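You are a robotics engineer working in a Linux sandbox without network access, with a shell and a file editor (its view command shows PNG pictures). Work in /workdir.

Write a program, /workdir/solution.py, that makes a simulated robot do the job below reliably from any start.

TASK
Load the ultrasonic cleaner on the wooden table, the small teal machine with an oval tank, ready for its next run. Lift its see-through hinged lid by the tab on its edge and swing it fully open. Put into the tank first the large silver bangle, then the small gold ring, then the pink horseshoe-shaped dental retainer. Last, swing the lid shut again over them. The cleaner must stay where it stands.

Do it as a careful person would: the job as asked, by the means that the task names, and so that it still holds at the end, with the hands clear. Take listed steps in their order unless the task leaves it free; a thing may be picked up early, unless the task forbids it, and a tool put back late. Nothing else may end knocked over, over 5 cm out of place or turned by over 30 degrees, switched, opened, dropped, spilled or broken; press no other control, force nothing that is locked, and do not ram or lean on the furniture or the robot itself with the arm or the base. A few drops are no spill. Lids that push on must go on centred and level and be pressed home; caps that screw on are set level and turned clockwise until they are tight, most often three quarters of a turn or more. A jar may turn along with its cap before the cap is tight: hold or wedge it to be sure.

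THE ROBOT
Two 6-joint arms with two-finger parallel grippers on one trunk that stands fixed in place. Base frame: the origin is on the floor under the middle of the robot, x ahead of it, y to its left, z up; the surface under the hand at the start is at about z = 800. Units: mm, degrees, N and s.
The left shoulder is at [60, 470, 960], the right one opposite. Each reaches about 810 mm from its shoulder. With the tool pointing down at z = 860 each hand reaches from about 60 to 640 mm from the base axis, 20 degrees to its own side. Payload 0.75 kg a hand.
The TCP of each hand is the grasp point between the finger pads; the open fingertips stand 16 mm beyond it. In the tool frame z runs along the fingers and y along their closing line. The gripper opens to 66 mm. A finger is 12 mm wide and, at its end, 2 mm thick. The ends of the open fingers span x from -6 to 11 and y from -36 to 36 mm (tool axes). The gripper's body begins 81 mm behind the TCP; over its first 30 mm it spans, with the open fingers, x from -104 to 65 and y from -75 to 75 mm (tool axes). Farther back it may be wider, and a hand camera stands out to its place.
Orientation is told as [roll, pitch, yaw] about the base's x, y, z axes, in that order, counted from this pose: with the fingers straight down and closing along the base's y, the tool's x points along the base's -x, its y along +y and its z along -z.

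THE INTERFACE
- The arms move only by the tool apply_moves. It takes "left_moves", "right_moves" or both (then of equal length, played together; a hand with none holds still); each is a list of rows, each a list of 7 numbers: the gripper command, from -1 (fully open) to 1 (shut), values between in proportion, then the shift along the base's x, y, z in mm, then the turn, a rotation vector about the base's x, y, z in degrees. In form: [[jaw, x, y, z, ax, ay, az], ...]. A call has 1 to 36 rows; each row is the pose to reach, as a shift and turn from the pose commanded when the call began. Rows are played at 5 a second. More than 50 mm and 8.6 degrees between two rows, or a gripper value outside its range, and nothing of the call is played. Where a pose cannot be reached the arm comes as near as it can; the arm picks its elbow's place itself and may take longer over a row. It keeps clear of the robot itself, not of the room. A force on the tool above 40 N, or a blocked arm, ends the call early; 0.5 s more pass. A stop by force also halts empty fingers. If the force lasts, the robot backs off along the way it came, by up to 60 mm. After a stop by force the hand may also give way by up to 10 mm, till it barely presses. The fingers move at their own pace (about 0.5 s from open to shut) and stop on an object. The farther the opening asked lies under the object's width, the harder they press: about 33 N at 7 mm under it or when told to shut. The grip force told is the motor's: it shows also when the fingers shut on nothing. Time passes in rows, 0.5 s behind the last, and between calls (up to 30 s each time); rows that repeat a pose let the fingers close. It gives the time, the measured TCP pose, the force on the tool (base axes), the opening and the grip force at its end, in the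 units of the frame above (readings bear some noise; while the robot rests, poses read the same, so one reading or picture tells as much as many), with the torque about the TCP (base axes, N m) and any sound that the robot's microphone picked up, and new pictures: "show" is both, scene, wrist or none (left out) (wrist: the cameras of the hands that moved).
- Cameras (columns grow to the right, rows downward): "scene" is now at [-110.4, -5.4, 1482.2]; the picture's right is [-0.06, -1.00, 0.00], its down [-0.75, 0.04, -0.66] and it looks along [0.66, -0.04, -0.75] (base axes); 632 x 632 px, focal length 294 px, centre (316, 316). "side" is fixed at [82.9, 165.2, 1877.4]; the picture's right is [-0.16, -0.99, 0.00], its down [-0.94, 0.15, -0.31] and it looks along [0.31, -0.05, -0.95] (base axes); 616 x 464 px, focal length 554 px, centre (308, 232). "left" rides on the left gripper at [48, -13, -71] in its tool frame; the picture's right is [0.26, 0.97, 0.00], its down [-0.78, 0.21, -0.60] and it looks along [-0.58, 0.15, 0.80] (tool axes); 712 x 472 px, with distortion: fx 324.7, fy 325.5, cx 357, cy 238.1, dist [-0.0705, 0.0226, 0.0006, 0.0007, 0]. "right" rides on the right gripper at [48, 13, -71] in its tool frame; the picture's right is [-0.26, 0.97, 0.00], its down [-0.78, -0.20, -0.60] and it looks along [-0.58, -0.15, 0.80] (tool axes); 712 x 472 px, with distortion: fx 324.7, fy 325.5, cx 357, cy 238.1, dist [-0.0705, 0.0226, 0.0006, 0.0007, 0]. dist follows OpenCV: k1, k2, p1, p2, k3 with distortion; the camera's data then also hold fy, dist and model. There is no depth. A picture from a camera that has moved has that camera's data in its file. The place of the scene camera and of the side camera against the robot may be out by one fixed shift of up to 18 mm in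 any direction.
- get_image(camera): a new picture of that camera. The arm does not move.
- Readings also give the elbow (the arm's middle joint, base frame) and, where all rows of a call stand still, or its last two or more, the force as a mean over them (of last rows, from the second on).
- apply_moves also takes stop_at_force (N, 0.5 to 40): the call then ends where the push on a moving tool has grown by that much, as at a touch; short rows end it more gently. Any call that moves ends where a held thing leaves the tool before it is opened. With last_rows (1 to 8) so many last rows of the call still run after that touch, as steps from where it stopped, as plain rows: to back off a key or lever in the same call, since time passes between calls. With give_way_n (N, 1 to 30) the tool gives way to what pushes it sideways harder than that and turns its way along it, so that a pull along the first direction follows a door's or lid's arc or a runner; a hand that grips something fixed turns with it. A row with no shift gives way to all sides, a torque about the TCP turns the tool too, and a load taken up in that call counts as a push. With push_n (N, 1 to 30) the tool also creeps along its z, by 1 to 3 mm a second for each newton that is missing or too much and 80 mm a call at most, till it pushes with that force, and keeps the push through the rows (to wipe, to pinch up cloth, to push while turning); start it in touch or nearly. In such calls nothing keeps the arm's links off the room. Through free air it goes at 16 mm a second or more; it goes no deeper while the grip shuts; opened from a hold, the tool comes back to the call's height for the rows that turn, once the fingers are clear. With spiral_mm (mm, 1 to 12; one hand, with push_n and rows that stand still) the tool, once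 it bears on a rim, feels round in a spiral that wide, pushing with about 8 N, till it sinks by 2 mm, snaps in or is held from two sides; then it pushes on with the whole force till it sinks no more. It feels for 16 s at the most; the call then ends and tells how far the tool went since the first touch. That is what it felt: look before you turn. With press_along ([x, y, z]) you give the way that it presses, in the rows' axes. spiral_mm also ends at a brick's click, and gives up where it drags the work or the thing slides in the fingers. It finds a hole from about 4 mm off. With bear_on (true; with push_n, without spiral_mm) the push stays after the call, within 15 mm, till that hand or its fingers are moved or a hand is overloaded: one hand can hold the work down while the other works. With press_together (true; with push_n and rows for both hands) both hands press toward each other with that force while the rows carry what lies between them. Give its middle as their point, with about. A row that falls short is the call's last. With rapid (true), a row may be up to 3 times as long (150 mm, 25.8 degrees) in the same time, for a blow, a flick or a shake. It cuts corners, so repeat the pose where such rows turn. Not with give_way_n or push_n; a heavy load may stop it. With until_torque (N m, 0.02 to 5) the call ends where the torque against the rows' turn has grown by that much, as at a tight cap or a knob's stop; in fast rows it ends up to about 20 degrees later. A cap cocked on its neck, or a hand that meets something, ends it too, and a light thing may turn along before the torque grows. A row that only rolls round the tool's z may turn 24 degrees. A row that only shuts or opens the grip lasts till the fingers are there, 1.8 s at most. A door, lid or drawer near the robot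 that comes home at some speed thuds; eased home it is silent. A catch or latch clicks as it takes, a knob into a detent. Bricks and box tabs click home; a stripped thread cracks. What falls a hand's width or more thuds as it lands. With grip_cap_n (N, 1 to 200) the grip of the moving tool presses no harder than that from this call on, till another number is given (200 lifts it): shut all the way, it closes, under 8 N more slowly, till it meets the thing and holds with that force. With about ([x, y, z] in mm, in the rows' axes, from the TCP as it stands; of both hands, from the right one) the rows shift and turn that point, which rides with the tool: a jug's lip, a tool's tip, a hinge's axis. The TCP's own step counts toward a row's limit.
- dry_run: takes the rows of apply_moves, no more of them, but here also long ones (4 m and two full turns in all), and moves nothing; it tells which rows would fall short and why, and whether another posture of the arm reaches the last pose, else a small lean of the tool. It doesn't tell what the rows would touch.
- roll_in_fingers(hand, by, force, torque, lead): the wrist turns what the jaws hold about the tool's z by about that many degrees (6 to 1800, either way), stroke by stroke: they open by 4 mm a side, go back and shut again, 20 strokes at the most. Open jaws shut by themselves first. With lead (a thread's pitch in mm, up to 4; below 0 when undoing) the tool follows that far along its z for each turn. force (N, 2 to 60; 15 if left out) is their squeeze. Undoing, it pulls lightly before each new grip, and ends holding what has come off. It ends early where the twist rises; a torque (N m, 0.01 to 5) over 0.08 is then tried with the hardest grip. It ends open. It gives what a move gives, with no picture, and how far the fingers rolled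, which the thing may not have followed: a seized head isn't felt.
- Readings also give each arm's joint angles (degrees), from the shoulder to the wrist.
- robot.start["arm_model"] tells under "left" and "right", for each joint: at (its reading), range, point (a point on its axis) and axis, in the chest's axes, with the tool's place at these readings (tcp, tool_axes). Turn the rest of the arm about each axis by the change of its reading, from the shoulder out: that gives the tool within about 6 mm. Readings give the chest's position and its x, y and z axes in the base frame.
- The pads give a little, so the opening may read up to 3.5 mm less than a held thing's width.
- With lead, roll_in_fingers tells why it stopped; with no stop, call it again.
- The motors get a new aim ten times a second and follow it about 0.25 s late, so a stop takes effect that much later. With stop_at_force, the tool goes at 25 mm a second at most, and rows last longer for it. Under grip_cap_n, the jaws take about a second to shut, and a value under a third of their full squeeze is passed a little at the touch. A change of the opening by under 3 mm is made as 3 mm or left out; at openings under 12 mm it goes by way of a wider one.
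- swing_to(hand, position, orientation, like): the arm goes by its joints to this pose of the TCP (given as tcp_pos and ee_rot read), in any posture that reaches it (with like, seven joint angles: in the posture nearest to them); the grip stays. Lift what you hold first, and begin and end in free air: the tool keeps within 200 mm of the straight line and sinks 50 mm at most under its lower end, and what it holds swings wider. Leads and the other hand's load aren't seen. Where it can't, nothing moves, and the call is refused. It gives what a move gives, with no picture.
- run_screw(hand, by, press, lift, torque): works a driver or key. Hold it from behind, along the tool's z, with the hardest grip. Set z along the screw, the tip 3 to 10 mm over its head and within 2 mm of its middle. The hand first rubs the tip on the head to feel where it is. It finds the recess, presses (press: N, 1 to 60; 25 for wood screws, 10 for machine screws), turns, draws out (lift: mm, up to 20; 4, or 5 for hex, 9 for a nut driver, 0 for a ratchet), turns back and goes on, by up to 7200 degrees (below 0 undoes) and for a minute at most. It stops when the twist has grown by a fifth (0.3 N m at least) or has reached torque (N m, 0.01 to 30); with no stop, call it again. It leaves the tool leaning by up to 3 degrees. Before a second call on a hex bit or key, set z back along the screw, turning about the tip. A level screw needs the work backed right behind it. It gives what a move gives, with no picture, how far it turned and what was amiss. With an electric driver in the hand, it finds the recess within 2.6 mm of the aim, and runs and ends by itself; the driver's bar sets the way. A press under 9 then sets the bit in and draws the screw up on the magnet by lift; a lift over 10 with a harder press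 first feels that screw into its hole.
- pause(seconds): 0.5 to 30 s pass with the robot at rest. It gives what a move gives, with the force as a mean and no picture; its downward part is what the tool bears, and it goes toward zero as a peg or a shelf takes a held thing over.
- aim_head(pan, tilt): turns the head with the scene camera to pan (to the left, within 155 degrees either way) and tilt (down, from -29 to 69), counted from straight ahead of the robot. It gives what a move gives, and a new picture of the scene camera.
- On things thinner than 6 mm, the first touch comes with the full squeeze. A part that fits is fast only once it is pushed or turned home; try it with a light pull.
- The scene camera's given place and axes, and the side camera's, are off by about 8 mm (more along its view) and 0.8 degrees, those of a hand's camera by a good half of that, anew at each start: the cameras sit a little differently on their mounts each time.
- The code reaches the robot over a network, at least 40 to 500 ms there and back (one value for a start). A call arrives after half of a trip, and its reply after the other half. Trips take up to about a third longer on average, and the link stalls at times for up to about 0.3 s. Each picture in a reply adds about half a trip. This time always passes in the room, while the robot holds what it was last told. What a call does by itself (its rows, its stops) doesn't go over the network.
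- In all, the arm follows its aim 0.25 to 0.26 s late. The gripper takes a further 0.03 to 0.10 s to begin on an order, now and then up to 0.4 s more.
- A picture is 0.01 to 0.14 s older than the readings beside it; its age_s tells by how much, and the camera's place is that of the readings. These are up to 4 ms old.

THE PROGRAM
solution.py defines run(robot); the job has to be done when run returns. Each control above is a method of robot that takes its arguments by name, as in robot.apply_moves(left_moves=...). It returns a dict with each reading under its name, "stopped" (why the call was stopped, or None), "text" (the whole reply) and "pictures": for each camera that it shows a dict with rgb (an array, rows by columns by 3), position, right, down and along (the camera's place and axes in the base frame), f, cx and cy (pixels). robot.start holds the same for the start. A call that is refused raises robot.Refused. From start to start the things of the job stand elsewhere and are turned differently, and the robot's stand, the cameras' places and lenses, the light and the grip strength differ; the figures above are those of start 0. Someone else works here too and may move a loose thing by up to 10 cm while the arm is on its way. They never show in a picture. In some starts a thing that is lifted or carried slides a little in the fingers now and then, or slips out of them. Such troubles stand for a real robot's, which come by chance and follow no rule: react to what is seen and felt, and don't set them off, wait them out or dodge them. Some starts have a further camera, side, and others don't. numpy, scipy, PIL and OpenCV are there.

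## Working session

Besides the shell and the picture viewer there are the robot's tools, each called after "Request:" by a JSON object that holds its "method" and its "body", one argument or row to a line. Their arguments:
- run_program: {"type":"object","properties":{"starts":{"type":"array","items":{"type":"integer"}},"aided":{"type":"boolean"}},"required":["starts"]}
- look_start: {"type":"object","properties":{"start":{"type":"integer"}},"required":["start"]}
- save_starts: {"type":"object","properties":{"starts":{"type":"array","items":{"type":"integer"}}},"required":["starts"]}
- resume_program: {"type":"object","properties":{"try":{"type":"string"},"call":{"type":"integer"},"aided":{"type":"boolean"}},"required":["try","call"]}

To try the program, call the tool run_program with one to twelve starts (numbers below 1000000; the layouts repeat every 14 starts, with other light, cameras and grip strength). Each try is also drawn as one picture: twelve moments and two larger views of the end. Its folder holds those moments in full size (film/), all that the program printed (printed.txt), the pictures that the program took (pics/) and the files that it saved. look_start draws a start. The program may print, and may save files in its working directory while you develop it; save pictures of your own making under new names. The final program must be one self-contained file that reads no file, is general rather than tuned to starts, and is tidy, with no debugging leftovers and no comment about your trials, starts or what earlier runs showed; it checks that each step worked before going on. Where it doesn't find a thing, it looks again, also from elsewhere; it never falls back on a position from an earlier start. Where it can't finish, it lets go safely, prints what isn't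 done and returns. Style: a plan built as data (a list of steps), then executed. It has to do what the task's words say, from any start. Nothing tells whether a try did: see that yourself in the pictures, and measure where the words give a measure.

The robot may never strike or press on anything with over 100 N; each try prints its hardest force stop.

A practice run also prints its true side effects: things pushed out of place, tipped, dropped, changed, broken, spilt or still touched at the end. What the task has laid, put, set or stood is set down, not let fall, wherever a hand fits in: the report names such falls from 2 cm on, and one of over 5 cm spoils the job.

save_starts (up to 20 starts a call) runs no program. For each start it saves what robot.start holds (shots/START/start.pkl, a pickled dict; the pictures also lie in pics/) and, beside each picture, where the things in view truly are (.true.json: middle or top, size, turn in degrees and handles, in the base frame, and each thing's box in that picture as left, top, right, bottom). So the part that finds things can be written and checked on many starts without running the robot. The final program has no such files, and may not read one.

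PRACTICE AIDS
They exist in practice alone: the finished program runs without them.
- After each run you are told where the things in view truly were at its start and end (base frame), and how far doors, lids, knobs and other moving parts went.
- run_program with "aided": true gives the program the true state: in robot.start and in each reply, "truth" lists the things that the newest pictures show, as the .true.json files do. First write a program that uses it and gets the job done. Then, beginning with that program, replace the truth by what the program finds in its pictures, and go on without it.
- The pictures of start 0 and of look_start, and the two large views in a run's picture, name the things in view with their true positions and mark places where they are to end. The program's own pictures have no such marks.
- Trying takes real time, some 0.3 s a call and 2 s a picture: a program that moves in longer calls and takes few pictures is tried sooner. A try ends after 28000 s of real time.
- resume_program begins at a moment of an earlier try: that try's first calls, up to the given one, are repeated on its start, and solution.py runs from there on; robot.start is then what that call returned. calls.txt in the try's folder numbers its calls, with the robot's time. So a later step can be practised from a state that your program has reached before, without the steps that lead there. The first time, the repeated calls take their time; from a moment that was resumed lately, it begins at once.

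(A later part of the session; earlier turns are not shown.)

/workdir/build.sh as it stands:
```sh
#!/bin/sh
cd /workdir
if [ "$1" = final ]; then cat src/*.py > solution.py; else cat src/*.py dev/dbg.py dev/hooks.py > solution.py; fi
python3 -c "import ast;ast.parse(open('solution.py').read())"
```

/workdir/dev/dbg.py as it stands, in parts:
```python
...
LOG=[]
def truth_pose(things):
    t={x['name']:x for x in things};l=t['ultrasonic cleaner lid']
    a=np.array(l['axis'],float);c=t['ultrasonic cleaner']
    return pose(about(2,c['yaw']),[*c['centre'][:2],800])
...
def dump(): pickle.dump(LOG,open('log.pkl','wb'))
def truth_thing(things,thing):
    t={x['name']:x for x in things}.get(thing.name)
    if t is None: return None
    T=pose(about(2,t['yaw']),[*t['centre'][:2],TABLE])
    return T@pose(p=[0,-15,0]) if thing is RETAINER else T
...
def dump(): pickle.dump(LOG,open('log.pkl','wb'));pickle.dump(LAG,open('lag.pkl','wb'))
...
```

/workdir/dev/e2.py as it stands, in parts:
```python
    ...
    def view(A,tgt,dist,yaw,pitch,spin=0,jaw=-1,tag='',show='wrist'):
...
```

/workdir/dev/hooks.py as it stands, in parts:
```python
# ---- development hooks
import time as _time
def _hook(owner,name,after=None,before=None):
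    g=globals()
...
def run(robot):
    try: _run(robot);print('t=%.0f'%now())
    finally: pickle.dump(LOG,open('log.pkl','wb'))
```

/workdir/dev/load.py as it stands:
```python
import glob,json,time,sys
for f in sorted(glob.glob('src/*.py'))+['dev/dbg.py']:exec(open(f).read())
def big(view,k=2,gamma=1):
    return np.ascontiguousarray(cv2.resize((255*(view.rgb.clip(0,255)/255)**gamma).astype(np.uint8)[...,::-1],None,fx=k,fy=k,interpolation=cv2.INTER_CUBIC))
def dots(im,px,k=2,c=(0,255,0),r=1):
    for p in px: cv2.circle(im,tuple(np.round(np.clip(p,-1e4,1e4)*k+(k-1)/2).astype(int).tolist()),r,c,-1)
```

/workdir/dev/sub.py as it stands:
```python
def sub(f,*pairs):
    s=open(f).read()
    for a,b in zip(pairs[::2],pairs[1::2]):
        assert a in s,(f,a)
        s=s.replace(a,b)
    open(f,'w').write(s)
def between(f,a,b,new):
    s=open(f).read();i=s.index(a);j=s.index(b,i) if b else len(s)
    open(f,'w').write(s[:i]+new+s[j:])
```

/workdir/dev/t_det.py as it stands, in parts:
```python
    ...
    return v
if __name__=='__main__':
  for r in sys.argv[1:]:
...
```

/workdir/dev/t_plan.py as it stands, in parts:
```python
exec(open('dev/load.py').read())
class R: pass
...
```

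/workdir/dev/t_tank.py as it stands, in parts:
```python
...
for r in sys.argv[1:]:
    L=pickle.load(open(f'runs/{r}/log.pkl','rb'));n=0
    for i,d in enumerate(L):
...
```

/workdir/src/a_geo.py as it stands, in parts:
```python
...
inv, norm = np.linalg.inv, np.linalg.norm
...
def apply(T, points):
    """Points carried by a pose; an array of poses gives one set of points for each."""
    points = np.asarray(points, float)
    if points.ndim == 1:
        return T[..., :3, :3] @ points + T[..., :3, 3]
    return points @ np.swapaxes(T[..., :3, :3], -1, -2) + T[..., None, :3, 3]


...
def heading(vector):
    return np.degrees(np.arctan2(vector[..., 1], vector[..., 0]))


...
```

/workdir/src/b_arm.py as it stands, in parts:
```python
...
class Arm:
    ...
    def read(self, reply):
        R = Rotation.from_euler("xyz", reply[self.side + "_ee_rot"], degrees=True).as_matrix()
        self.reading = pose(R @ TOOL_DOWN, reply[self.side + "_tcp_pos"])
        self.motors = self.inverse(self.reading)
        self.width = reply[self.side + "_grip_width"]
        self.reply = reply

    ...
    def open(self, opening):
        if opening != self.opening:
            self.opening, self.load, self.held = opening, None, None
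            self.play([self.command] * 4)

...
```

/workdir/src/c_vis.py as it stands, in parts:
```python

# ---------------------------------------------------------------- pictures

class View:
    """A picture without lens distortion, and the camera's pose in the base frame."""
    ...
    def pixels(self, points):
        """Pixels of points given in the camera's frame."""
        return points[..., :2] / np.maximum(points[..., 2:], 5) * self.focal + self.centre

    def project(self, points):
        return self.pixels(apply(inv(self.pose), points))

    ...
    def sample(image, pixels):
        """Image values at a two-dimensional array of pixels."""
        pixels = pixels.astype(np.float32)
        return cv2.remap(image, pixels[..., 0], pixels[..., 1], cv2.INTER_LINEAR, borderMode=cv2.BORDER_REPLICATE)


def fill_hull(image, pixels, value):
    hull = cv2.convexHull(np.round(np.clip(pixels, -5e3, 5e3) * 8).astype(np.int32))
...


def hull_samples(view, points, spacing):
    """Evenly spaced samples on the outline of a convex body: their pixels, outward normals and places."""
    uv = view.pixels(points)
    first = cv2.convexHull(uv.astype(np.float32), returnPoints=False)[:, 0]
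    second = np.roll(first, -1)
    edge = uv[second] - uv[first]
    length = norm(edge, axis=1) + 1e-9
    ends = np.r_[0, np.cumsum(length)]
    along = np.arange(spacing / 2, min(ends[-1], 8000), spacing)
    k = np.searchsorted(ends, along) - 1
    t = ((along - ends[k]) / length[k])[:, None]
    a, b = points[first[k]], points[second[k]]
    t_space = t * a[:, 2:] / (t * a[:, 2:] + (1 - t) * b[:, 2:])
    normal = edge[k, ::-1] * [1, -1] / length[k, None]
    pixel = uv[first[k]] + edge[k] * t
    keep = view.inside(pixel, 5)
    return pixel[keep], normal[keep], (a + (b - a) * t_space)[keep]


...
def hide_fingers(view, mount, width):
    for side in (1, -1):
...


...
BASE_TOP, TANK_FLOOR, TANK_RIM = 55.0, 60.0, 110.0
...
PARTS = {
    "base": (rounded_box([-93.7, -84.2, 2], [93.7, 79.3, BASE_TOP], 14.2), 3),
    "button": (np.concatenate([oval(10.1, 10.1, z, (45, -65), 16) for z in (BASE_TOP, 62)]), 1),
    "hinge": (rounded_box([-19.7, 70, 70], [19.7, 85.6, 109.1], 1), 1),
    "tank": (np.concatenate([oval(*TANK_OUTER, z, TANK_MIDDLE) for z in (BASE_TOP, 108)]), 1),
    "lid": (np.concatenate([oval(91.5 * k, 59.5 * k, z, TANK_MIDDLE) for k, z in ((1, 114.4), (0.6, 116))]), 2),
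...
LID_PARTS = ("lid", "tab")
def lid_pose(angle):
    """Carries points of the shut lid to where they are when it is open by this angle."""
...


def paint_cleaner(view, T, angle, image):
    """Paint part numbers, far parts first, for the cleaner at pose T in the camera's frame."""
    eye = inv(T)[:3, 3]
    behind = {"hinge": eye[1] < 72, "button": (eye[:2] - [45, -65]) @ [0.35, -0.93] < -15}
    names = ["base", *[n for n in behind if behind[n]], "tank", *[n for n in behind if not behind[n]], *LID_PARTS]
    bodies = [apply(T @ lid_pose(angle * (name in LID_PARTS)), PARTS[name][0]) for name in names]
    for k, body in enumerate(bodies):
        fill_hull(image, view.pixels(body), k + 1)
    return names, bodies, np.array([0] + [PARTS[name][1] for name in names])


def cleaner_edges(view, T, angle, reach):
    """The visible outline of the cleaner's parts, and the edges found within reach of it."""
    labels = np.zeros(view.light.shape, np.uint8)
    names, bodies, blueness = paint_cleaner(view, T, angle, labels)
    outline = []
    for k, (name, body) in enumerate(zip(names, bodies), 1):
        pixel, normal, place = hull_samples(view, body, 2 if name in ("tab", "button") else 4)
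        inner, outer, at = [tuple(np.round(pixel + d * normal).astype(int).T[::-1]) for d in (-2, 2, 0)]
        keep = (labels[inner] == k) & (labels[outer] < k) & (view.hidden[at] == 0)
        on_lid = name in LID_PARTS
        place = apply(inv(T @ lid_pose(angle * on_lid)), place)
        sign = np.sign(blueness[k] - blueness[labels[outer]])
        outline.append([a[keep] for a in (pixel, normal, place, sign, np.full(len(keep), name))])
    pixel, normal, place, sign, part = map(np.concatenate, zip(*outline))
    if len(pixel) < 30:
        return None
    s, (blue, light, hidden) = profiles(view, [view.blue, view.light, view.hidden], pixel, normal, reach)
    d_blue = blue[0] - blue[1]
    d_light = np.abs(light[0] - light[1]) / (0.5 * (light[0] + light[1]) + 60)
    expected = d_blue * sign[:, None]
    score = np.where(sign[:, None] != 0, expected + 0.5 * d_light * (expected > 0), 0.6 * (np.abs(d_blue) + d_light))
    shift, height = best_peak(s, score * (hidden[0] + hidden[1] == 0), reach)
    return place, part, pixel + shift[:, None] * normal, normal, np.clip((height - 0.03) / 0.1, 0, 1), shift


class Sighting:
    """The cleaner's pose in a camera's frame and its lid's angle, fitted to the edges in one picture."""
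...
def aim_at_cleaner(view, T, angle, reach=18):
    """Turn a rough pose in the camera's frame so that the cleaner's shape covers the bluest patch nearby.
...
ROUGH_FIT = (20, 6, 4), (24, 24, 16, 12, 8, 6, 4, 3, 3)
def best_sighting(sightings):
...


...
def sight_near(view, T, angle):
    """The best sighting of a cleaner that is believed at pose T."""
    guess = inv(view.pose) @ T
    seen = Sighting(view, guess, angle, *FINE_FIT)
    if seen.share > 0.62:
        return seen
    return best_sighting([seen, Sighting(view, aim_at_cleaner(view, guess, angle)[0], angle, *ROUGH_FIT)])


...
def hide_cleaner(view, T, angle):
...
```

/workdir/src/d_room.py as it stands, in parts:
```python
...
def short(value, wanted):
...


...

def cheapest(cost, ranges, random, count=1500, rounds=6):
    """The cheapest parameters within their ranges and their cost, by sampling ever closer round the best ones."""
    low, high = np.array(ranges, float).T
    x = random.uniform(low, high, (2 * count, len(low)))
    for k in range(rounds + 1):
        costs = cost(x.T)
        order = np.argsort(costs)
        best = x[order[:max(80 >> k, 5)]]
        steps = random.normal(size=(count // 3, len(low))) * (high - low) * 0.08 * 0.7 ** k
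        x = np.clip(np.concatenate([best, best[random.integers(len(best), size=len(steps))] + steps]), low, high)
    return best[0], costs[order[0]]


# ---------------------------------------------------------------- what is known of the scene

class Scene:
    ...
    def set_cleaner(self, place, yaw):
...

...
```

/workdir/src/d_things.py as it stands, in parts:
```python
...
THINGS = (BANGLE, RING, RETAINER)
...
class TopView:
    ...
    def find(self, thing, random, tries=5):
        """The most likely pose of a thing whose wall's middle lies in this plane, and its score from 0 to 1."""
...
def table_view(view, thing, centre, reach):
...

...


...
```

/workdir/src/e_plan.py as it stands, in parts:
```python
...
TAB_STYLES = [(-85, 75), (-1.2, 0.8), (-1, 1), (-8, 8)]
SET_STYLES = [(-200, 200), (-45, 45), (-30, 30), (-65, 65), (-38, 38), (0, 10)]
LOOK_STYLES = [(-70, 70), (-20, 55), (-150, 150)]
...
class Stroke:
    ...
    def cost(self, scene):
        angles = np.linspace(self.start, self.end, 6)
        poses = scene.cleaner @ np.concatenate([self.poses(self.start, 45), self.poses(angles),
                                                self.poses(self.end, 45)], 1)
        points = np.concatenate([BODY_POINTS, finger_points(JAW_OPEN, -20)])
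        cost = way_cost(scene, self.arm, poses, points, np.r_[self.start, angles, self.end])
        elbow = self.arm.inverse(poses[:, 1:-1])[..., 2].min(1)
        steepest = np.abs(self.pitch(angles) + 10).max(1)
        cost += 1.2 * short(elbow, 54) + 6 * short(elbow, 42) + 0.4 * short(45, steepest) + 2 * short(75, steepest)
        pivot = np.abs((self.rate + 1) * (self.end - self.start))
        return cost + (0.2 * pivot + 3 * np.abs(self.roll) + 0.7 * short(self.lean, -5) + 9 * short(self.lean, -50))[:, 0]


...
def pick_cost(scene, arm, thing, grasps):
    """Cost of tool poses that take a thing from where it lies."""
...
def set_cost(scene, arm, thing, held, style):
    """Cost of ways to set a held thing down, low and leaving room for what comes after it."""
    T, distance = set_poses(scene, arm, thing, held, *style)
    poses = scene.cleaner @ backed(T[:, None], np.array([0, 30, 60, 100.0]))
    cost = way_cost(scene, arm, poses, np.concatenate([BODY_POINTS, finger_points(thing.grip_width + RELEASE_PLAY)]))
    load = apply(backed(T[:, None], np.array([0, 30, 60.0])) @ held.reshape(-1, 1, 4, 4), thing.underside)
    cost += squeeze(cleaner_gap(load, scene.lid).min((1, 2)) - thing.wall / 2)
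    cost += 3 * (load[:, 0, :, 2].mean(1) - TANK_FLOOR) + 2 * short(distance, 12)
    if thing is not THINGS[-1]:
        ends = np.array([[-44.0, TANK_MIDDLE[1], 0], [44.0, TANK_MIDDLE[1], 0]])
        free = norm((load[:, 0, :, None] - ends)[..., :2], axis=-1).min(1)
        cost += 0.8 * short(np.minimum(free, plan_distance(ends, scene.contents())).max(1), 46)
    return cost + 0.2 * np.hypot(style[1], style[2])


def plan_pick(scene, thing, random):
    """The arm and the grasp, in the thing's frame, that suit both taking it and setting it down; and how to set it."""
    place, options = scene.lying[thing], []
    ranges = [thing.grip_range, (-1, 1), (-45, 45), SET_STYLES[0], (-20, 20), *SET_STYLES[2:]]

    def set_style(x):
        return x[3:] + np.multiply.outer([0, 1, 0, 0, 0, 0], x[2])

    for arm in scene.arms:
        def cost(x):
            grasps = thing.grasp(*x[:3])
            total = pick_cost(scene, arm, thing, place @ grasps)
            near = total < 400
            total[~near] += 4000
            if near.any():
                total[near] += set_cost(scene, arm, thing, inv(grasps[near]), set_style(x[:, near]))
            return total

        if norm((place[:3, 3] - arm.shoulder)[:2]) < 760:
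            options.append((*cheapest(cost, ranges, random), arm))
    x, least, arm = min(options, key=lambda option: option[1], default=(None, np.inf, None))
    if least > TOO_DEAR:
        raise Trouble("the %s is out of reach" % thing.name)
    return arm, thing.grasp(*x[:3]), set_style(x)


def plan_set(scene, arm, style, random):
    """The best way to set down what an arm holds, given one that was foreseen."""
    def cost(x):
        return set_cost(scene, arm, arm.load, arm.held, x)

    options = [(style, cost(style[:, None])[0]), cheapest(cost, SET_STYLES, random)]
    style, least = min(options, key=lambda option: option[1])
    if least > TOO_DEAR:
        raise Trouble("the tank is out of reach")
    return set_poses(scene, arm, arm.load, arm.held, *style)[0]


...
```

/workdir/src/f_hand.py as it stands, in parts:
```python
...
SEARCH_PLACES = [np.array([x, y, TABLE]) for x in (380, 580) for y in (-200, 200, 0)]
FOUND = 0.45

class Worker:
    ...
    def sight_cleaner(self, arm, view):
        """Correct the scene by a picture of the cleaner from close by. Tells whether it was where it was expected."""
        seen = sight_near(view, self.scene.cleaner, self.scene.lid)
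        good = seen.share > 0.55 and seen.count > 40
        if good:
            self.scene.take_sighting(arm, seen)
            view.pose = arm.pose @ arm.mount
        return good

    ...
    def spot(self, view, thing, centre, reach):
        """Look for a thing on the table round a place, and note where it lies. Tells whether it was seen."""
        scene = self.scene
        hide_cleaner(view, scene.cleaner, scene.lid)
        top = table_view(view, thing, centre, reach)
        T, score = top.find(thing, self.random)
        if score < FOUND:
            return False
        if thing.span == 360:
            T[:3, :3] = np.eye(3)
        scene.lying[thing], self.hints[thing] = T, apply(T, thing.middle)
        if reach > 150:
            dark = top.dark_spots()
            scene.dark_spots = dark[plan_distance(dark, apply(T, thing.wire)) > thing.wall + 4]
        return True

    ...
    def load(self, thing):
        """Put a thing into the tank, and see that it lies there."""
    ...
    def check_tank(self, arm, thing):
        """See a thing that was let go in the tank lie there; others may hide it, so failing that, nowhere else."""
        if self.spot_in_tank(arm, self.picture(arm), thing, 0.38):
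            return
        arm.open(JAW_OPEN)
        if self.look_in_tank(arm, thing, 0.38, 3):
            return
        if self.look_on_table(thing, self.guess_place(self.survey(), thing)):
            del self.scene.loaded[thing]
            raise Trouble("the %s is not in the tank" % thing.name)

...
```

View /workdir/v/a.png

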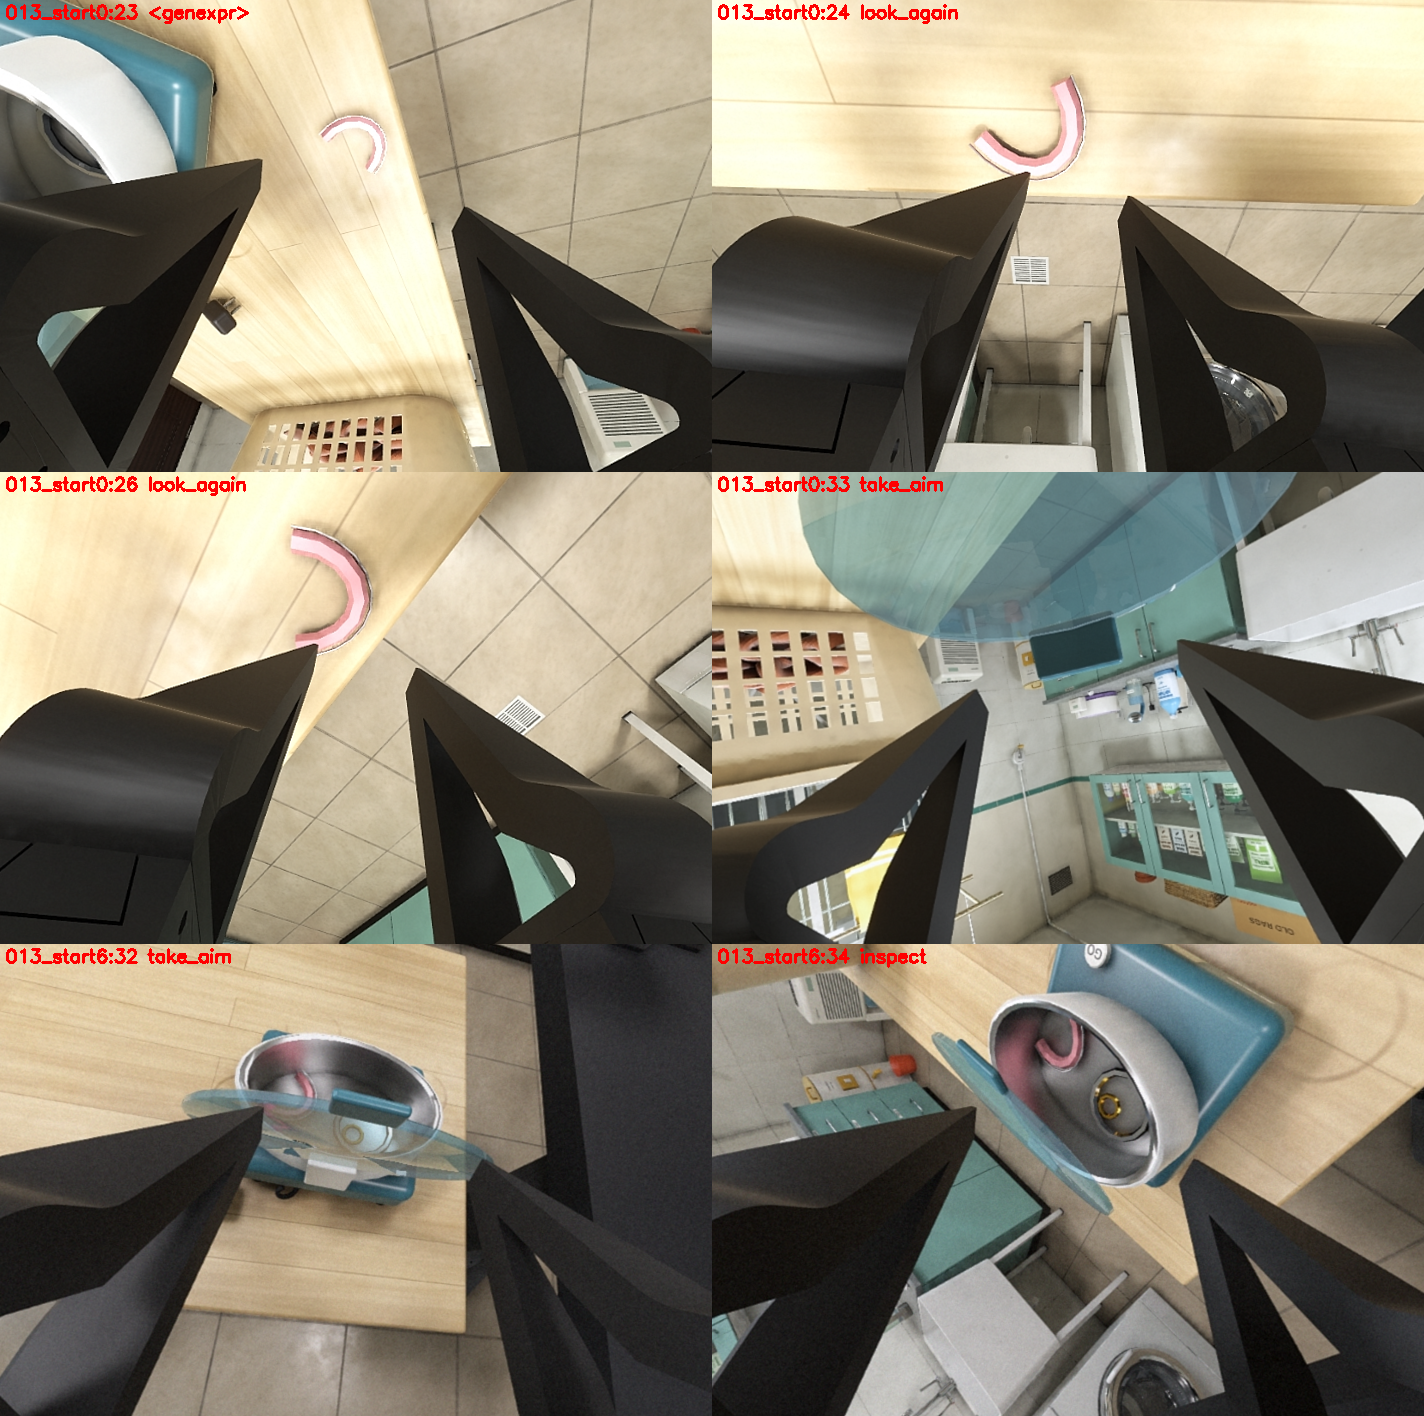

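```bash
cd /workdir; cat > dev/t_one.py <<'EOF'
exec(open('dev/load.py').read())
rng=np.random.default_rng(0)
def mkview(d):
    v=View(d['pictures'][d['hand']]);v.pose=d['tool']@d['mount'];hide_fingers(v,d['mount'],d['width']);hide_cleaner(v,d['C'],d['lid'])
    return v
if __name__=='__main__':
  ims=[]
  for a in sys.argv[1:]:
    r,i,k=a.split(':');d=pickle.load(open(f'runs/{r}/log.pkl','rb'))[int(i)];g=THINGS[int(k)]
    v=mkview(d);Tt=truth_thing(d['truth'],g);c=apply(Tt,g.middle)
    top=table_view(v,g,c,130);T,s=top.find(g,rng);print(a,s,(T-Tt)[:2,3],top.find(g,rng,20)[1])
    cue=g.cue(*np.moveaxis(top.contrast,-1,0))
    im=v.sample(v.rgb,v.project(top.points)).clip(0,255).astype(np.uint8)[...,::-1]*(.4+.6*top.valid[...,None])
    ims.append(np.hstack([im,np.dstack([(cue*600).clip(0,255)]*3),np.dstack([(norm(top.edges,axis=-1)*255).clip(0,255)]*3)]))
  cv2.imwrite('v/a.png',cv2.resize(np.vstack(ims),None,fx=1.6,fy=1.6))
EOF
OMP_NUM_THREADS=1 python3 dev/t_one.py 013_start0:24:2 013_start0:6:0 013_start0:10:0
```

```text
013_start0:24:2 0.25 [-137.4 -118.9] 0.25
013_start0:6:0 0.43535780356990816 [3.6 4.6] 0.4355593872507883
013_start0:10:0 0.5126452416471466 [6.6 7.8] 0.513565338109738[ WARN:0@1.422] global loadsave.cpp:1063 imwrite_ Unsupported depth image for selected encoder is fallbacked to CV_8U.
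```

View /workdir/v/a.png

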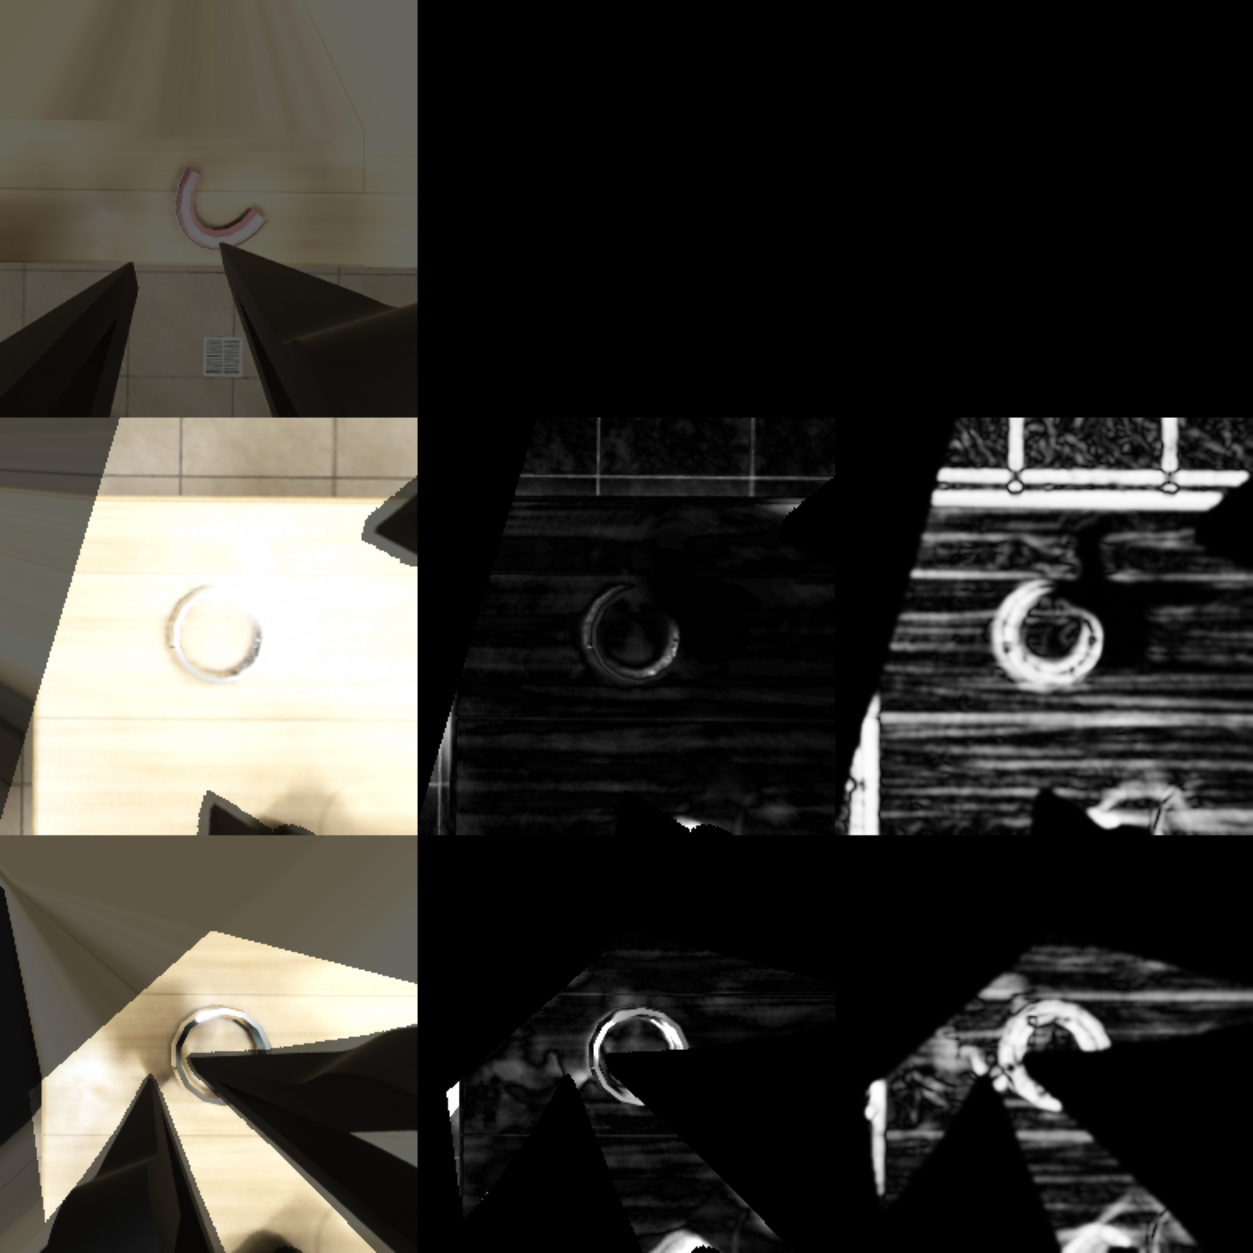

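```bash
cd /workdir; cat > /tmp/ed.py <<'EOF'
exec(open('dev/sub.py').read())
f='src/c_vis.py'
sub(f,'''def hull_samples(''','''def in_front(points, near=20):
    """The corners of a convex body in the camera's frame, with what lies behind the camera cut off."""
    front, back = points[points[:, 2] > near], points[points[:, 2] <= near]
    a, b = front[::len(front) // 30 + 1, None], back[::len(back) // 30 + 1]
    return np.concatenate([front, (a + (b - a) * (a[..., 2:] - near) / (a[..., 2:] - b[:, 2:])).reshape(-1, 3)])


def hull_samples(''',
'''    bodies = [apply(T @ lid_pose(angle * (name in LID_PARTS)), PARTS[name][0]) for name in names]
    for k, body in enumerate(bodies):
        fill_hull(image, view.pixels(body), k + 1)
''','''    bodies = [in_front(apply(T @ lid_pose(angle * (name in LID_PARTS)), PARTS[name][0])) for name in names]
    names, bodies = [name for name, body in zip(names, bodies) if len(body)], [body for body in bodies if len(body)]
    for k, body in enumerate(bodies):
        fill_hull(image, view.pixels(body), k + 1)
''','''    outline = []
''','''    if not names:
        return None
    outline = []
''','''    along = np.arange(spacing / 2, min(ends[-1], 8000), spacing)''','''    along = np.arange(spacing / 2, min(ends[-1], 30000), spacing)''',
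'''    if seen.share > 0.62:
        return seen
    return best_sighting([seen, Sighting(view, aim_at_cleaner(view, guess, angle)[0], angle, *ROUGH_FIT)])
''','''    if seen.share < 0.7:
        other = Sighting(view, aim_at_cleaner(view, guess, angle)[0], angle, *ROUGH_FIT)
        if other.share * other.count > 1.25 * seen.share * seen.count:
            return other
    return seen
''')
f='src/f_hand.py'
sub(f,'''        if score < FOUND:
            return False
''','''        if score < (FOUND_AGAIN if norm((apply(T, thing.middle) - self.hints[thing])[:2]) < 25 else FOUND):
            return False
''','FOUND = 0.45','FOUND, FOUND_AGAIN = 0.45, 0.36','thing, 0.38','thing, FOUND_AGAIN','seen.share > 0.55 and','seen.share > 0.52 and')
f='src/e_plan.py'
sub(f,'0.7 * short(self.lean, -5) + 9 * short(self.lean, -50))[:, 0]','0.7 * short(self.lean, -5) + 3 * short(self.lean, -25))[:, 0]')
EOF
python3 /tmp/ed.py; OMP_NUM_THREADS=1 python3 dev/t_one.py 013_start0:24:2
cat > dev/t_pick.py <<'EOF'
exec(open('dev/load.py').read())
class R: pass
for s in map(int,sys.argv[1:]):
    r=R();r.start=pickle.load(open(f'shots/{s}/start.pkl','rb'));th=[]
    for k in (s,s+14):
      for f in glob.glob(f'shots/{k}/pics/*.true.json'): th=json.load(open(f))['things']+th
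    w=Worker(r);sc=w.scene;C=truth_pose(th);sc.set_cleaner(C[:3,3],heading(C[:3,0]));sc.lid=100
    t=time.time();print('==',s)
    for g in THINGS: sc.lying[g]=truth_thing(th,g)
    for g in THINGS:
        out=''
        for rep in range(3):
            arm,grasp,style=plan_pick(sc,g,w.random);arm.load,arm.held=g,inv(grasp)
            T=plan_set(sc,arm,style,w.random);arm.load=None
            out+=' | %s tilt %2.0f cost %3.0f+%3.0f fall %4.1f'%(arm.side[0],np.degrees(np.arccos(-grasp[2,2])),pick_cost(sc,arm,g,(sc.lying[g]@grasp)[None])[0],set_cost(sc,arm,g,inv(grasp),style[:,None])[0],apply(T@inv(grasp),g.underside)[:,2].mean()-60)
        print('  ',g.name[-6:],out);del sc.lying[g];sc.loaded[g]=T@inv(grasp)
    print('   time',round((time.time()-t)/9,1))
EOF
export OMP_NUM_THREADS=1; python3 dev/t_pick.py 0 1 2 3 4 5 6 > /tmp/a.txt & python3 dev/t_pick.py 7 8 9 10 11 12 13 > /tmp/b.txt; wait; cat /tmp/a.txt /tmp/b.txt; python3 dev/t_plan.py 6 8 10 11 13
```

```text
013_start0:24:2 0.595460657954626 [0.6 4.6] 0.5948483802134941
== 0
   bangle  | r tilt  5 cost   2+ 27 fall  2.1 | r tilt  7 cost   3+ 27 fall  2.2 | r tilt 19 cost   8+ 31 fall  0.7
   d ring  | r tilt  3 cost   2+ 45 fall  3.4 | r tilt  1 cost   1+ 50 fall  5.7 | r tilt  5 cost   4+ 46 fall  3.4
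   tainer  | l tilt 12 cost   5+ 44 fall  4.7 | l tilt 12 cost   5+ 43 fall  6.1 | l tilt  5 cost   2+ 45 fall  4.8
   time 3.7
== 1
   bangle  | r tilt  8 cost   3+ 44 fall  9.4 | r tilt  4 cost   2+ 44 fall  8.7 | r tilt 16 cost   6+ 36 fall  0.8
   d ring  | r tilt 14 cost  11+ 50 fall  5.3 | r tilt  0 cost   0+ 57 fall  7.9 | r tilt  2 cost   1+ 65 fall  6.4
   tainer  | l tilt  5 cost   2+100 fall 15.9 | l tilt 15 cost   6+ 78 fall 10.8 | l tilt 16 cost   6+ 99 fall 12.5
   time 4.8
== 2
   bangle  | r tilt 22 cost   9+ 53 fall 10.3 | r tilt 10 cost   4+ 55 fall 11.1 | r tilt  7 cost   3+ 57 fall  8.5
   d ring  | r tilt 15 cost  12+ 57 fall  4.8 | r tilt 16 cost  13+ 81 fall  4.5 | r tilt 13 cost  14+ 70 fall  7.7
   tainer  | l tilt  5 cost   2+ 37 fall  3.7 | l tilt  0 cost   0+ 50 fall  2.4 | l tilt  0 cost   0+ 50 fall  4.3
   time 3.9
== 3
   bangle  | r tilt  5 cost   2+ 58 fall 12.9 | r tilt  0 cost   0+ 61 fall 12.2 | r tilt  3 cost   1+ 53 fall  9.4
   d ring  | r tilt  3 cost   3+ 62 fall  8.2 | r tilt  2 cost   2+ 73 fall  9.6 | r tilt  4 cost   4+ 77 fall  9.3
   tainer  | l tilt 13 cost   5+ 55 fall 10.7 | l tilt 21 cost   8+ 46 fall  5.8 | l tilt 21 cost   8+ 53 fall  9.0
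   time 4.3
== 4
   bangle  | r tilt 21 cost   9+ 37 fall  3.8 | r tilt  7 cost   3+ 42 fall  7.2 | r tilt  8 cost   3+ 48 fall  9.0
   d ring  | r tilt 27 cost  23+ 44 fall  1.2 | r tilt 22 cost  24+ 61 fall  8.6 | r tilt 26 cost  23+ 55 fall  6.1
   tainer  | l tilt  3 cost   1+ 42 fall  1.4 | l tilt  7 cost   3+ 32 fall  1.6 | l tilt  7 cost   3+ 31 fall  3.0
   time 4.3
== 5
   bangle  | r tilt  8 cost   3+ 21 fall  0.6 | r tilt 11 cost   4+ 28 fall  6.3 | r tilt 12 cost   5+ 28 fall  1.0
   d ring  | r tilt  5 cost   4+ 50 fall  4.4 | r tilt  6 cost   5+ 50 fall  4.1 | r tilt  1 cost   4+ 52 fall  4.2
   tainer  | l tilt 12 cost   5+ 63 fall  6.2 | l tilt 12 cost   5+ 62 fall  7.9 | l tilt  6 cost   2+ 57 fall  6.3
   time 3.4
== 6
   bangle  | r tilt 20 cost   8+ 90 fall 14.8 | r tilt  8 cost   3+ 91 fall 15.4 | r tilt 15 cost   6+ 89 fall 13.4
   d ring  | r tilt 11 cost   9+ 89 fall 13.6 | r tilt 21 cost  17+ 86 fall 10.0 | r tilt 10 cost   8+ 93 fall 13.9
   tainer  | l tilt 11 cost  11+ 66 fall  8.9 | l tilt 26 cost  10+ 47 fall  6.5 | l tilt  7 cost  11+ 59 fall  9.8
   time 3.1
== 7
   bangle  | r tilt 14 cost   6+ 59 fall 13.1 | r tilt  3 cost   1+ 60 fall 13.4 | r tilt  4 cost   1+ 59 fall 11.5
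   d ring  | r tilt 12 cost   9+ 78 fall 12.8 | r tilt  6 cost  14+ 84 fall 11.8 | r tilt 14 cost  11+ 94 fall 10.4
   tainer  | l tilt 17 cost   7+ 38 fall  5.6 | l tilt  1 cost   0+ 47 fall  7.3 | l tilt  0 cost   0+ 47 fall 10.1
   time 3.3
== 8
   bangle  | r tilt  1 cost   0+ 78 fall 15.3 | r tilt  5 cost   2+ 63 fall 13.0 | r tilt 10 cost   4+ 66 fall 12.9
   d ring  | r tilt  5 cost   4+ 84 fall  5.5 | r tilt  3 cost   4+ 76 fall 12.2 | r tilt  8 cost   7+ 71 fall  7.7
   tainer  | l tilt  4 cost   2+ 67 fall  6.8 | l tilt  6 cost   3+ 84 fall  7.6 | l tilt  0 cost   0+ 81 fall  5.6
   time 3.2
== 9
   bangle  | r tilt 22 cost   9+ 60 fall  5.3 | r tilt 19 cost   7+ 59 fall  8.9 | r tilt 16 cost   6+ 59 fall 12.0
   d ring  | r tilt 18 cost  15+ 73 fall  6.6 | r tilt 19 cost  15+ 80 fall 11.9 | r tilt 16 cost  14+ 71 fall  8.2
   tainer  | l tilt 15 cost  10+ 51 fall  5.5 | l tilt 14 cost  18+ 34 fall  2.1 | l tilt 17 cost   8+ 51 fall  7.6
   time 3.5
== 10
   bangle  | r tilt 16 cost   6+ 47 fall  4.1 | r tilt 11 cost   4+ 61 fall 11.7 | r tilt 16 cost   7+ 43 fall  5.8
   d ring  | r tilt  2 cost   2+ 73 fall 10.1 | r tilt  9 cost   7+ 71 fall 11.8 | r tilt  8 cost   7+ 63 fall  6.3
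   tainer  | l tilt  4 cost   2+ 59 fall  6.2 | l tilt  2 cost   1+ 42 fall  2.6 | l tilt  5 cost   2+ 55 fall 10.9
   time 3.5
== 11
   bangle  | r tilt 12 cost   5+ 61 fall 10.5 | r tilt  8 cost   3+ 61 fall 13.0 | r tilt  9 cost   4+ 65 fall 12.9
   d ring  | r tilt  4 cost   3+ 84 fall  4.8 | r tilt  8 cost   7+ 74 fall 11.4 | r tilt  0 cost   0+ 82 fall 12.6
   tainer  | l tilt  0 cost   0+ 55 fall  4.2 | l tilt  9 cost   5+ 73 fall  3.5 | l tilt  4 cost   2+ 51 fall  6.5
   time 3.8
== 12
   bangle  | r tilt 10 cost   4+ 18 fall  0.2 | r tilt  2 cost   1+ 26 fall  4.4 | r tilt  4 cost   2+ 23 fall  2.8
   d ring  | r tilt  3 cost   3+ 41 fall  3.2 | r tilt  1 cost   1+ 39 fall  4.4 | r tilt  3 cost   3+ 43 fall  4.1
   tainer  | l tilt  2 cost   5+ 30 fall  5.2 | l tilt  2 cost   7+ 34 fall  3.4 | l tilt  1 cost   2+ 30 fall  3.7
   time 3.8
== 13
   bangle  | r tilt 10 cost   4+ 35 fall  5.0 | r tilt 16 cost   7+ 28 fall  0.4 | r tilt 15 cost   6+ 21 fall  1.2
   d ring  | r tilt  0 cost   0+ 56 fall  5.6 | r tilt  4 cost   3+ 58 fall  5.5 | r tilt  7 cost   5+ 50 fall  5.4
   tainer  | l tilt 14 cost   7+ 48 fall  8.6 | l tilt  8 cost  11+ 42 fall  3.7 | l tilt 10 cost   6+ 37 fall  0.5
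   time 3.5
== 6
  stroke right 0.0 35 [52.8 52.2 -0.3 -0.1] cost 14 elbow 54 room 22 2.1s
  stroke left 35.0 100.0 [-42.4 -54.9   0.5  -0.1] cost 13 elbow 54 room 25 2.7s
  stroke left 100.0 35 [-55.5 -42.7   0.5   0. ] cost 13 elbow 54 room 25 4.5s
  stroke right 35.0 0.0 [51.7 51.9 -0.4 -0.1] cost 14 elbow 54 room 22 5.3s
== 8
  stroke left 0.0 100.0 [-29.3 -54.    1.    7. ] cost 88 elbow 42 room 14 4.2s
  stroke left 100.0 0.0 [-50.3 -30.1   1.    6.3] cost 89 elbow 42 room 14 8.4s
== 10
  stroke right 0.0 35 [43.6 43.4 -0.1 -0. ] cost 11 elbow 54 room 25 2.5s
  stroke left 35.0 100.0 [-38.8 -55.8   0.9   0.1] cost 10 elbow 54 room 26 3.3s
  stroke left 100.0 35 [-55.3 -39.5   0.5  -0. ] cost 10 elbow 55 room 27 5.4s
  stroke right 35.0 0.0 [43.7 44.  -0.2 -0.1] cost 11 elbow 54 room 25 6.2s
== 11
  stroke left 0.0 100.0 [-24.5 -53.8   0.2   0.1] cost 34 elbow 49 room 15 0.4s
  stroke left 100.0 0.0 [-59.2 -24.9   0.4   0.2] cost 34 elbow 50 room 15 0.9s
== 13
  stroke left 0.0 100.0 [-17.7 -55.8   0.9  -0.2] cost 22 elbow 54 room 22 1.0s
  stroke left 100.0 0.0 [-55.1 -19.   -0.8   0.2] cost 24 elbow 53 room 22 1.7s[ WARN:0@0.740] global loadsave.cpp:1063 imwrite_ Unsupported depth image for selected encoder is fallbacked to CV_8U.
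```

```bash
cd /workdir; cat > /tmp/ed.py <<'EOF'
exec(open('dev/sub.py').read())
f='src/d_room.py'
between(f,'def cheapest(','# ---------------------------------------------------------------- what is known','''def cheapest(cost, ranges, random, count=1500, rounds=6):
    """The cheapest parameters within their ranges and their cost, by sampling ever closer round the best ones."""
    low, high = np.array(ranges, float).T
    x = random.uniform(low, high, (2 * count, len(low)))
    for share in np.linspace(0, 1, rounds + 1):
        costs = cost(x.T)
        order = np.argsort(costs)
        best = x[order[:int(80 * 0.06 ** share)]]
        steps = random.normal(size=(count // 3, len(low))) * (high - low) * 0.08 * 0.12 ** share
        steps *= random.random(steps.shape) < 0.6
        x = np.clip(np.concatenate([best, best[random.integers(len(best), size=len(steps))] + steps]), low, high)
    return best[0], costs[order[0]]


''')
f='src/e_plan.py'
sub(f,'''    cost += 3 * (load[:, 0, :, 2].mean(1) - TANK_FLOOR) + 2 * short(distance, 12)
''','''    fall = load[:, 0, :, 2].mean(1) - TANK_FLOOR
    cost += 3 * fall + 5 * short(8, fall) + 2 * short(distance, 12)
''','cheapest(cost, ranges, random), arm','cheapest(cost, ranges, random, 1500, 14), arm','cheapest(cost, SET_STYLES, random)]','cheapest(cost, SET_STYLES, random, 900, 10)]',
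'(-30, 30), (-65, 65), (-38, 38), (0, 10)]','(-30, 30), (-65, 65), (-38, 38), (0, 8)]')
EOF
python3 /tmp/ed.py; export OMP_NUM_THREADS=1; python3 dev/t_pick.py 1 2 3 6 > /tmp/a.txt & python3 dev/t_pick.py 7 8 9 11 > /tmp/b.txt; wait; cat /tmp/a.txt /tmp/b.txt
```

```text
== 1
   bangle  | r tilt 12 cost   5+ 27 fall  2.0 | r tilt 12 cost   5+ 27 fall  2.3 | r tilt 15 cost   6+ 26 fall  2.0
   d ring  | r tilt  1 cost   0+ 64 fall  7.5 | r tilt 10 cost   8+ 43 fall  6.3 | r tilt 16 cost  13+ 42 fall  5.4
   tainer  | l tilt 23 cost   9+107 fall  7.8 | l tilt 22 cost   9+ 64 fall  8.2 | l tilt 23 cost   9+ 91 fall  9.3
   time 8.4
== 2
   bangle  | r tilt 10 cost   4+ 48 fall  6.1 | r tilt 23 cost   9+ 47 fall  7.4 | r tilt 19 cost   8+ 40 fall  4.0
   d ring  | r tilt 22 cost  17+ 62 fall  7.9 | r tilt 17 cost  13+ 70 fall  6.4 | r tilt 25 cost  20+ 57 fall  6.4
   tainer  | l tilt 11 cost   4+ 49 fall  4.8 | l tilt  3 cost   2+ 29 fall  5.5 | l tilt  0 cost   3+ 32 fall  7.4
   time 6.1
== 3
   bangle  | r tilt 11 cost   4+ 51 fall  8.0 | r tilt  4 cost   2+ 51 fall  8.0 | r tilt  1 cost   0+ 52 fall  8.0
   d ring  | r tilt 15 cost  12+ 67 fall  5.9 | r tilt  1 cost   0+ 60 fall  7.5 | r tilt  0 cost   0+ 66 fall  8.1
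   tainer  | l tilt 20 cost   8+ 33 fall  3.4 | l tilt 21 cost   8+ 36 fall  4.0 | l tilt 21 cost   8+ 40 fall  5.5
   time 6.7
== 6
   bangle  | r tilt 23 cost   9+ 75 fall  7.0 | r tilt 26 cost  11+ 78 fall  6.8 | r tilt 24 cost  10+ 82 fall  7.4
   d ring  | r tilt 18 cost  14+ 80 fall  3.7 | r tilt 19 cost  15+ 83 fall  7.5 | r tilt 17 cost  14+ 82 fall  7.9
   tainer  | l tilt  8 cost  12+ 55 fall  8.6 | l tilt 18 cost   7+ 87 fall  5.5 | l tilt  6 cost  11+ 57 fall  8.2
   time 4.8
== 7
   bangle  | r tilt  8 cost   3+ 57 fall  8.0 | r tilt  2 cost   1+ 67 fall  8.3 | r tilt 16 cost   6+ 60 fall  8.0
   d ring  | r tilt 11 cost   9+ 73 fall  3.5 | r tilt 14 cost  11+ 65 fall  6.8 | r tilt 23 cost  18+ 66 fall  6.1
   tainer  | l tilt  3 cost   1+ 33 fall  2.7 | l tilt  0 cost   0+ 26 fall  2.7 | l tilt  9 cost   4+ 34 fall  3.0
   time 5.4
== 8
   bangle  | r tilt  8 cost   3+ 73 fall  7.4 | r tilt 18 cost   7+ 63 fall  7.8 | r tilt 11 cost   4+ 67 fall  8.5
   d ring  | r tilt 15 cost  12+ 64 fall  5.4 | r tilt  2 cost   2+ 79 fall  8.6 | r tilt 13 cost  11+ 63 fall  4.6
   tainer  | l tilt 11 cost   4+ 82 fall  9.1 | l tilt  4 cost   2+ 78 fall  9.2 | l tilt  8 cost   3+ 71 fall  9.1
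   time 5.1
== 9
   bangle  | r tilt 13 cost   5+ 63 fall  8.1 | r tilt 17 cost   7+ 60 fall  7.8 | r tilt 20 cost   8+ 62 fall  3.4
   d ring  | r tilt 17 cost  14+ 56 fall  2.3 | r tilt 18 cost  15+ 70 fall  7.9 | r tilt 17 cost  14+ 57 fall  3.5
   tainer  | l tilt 13 cost  11+ 34 fall  4.5 | l tilt 19 cost   8+ 33 fall  4.2 | l tilt 21 cost   8+ 31 fall  3.1
   time 5.5
== 11
   bangle  | r tilt  4 cost   2+ 66 fall  7.9 | r tilt 19 cost   8+ 66 fall  9.3 | r tilt 18 cost   7+ 59 fall  7.9
   d ring  | r tilt  0 cost   0+ 72 fall  7.8 | r tilt 14 cost  11+ 77 fall  7.1 | r tilt  7 cost   6+ 67 fall  7.0
   tainer  | l tilt 15 cost   6+ 45 fall  6.3 | l tilt  4 cost   1+ 48 fall  6.4 | l tilt  6 cost  19+ 44 fall  2.5
   time 5.4
```

```bash
cd /workdir; python3 - <<'EOF'
exec(open('dev/sub.py').read())
sub('dev/hooks.py',"import time as _time\n","""import builtins
_trace=[]
def print(*a):
    s=' '.join(map(str,a));_trace.append(s)
    if s.startswith(('Trouble','Not done','the ','   STOP')): builtins.print(s[:130])
""","    finally: pickle.dump(LOG,open('log.pkl','wb'))","    finally: pickle.dump(LOG,open('log.pkl','wb'));open('trace.txt','w').write('\\n'.join(_trace)+'\\n')")
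EOF
./build.sh
```

```text
(no output)
```

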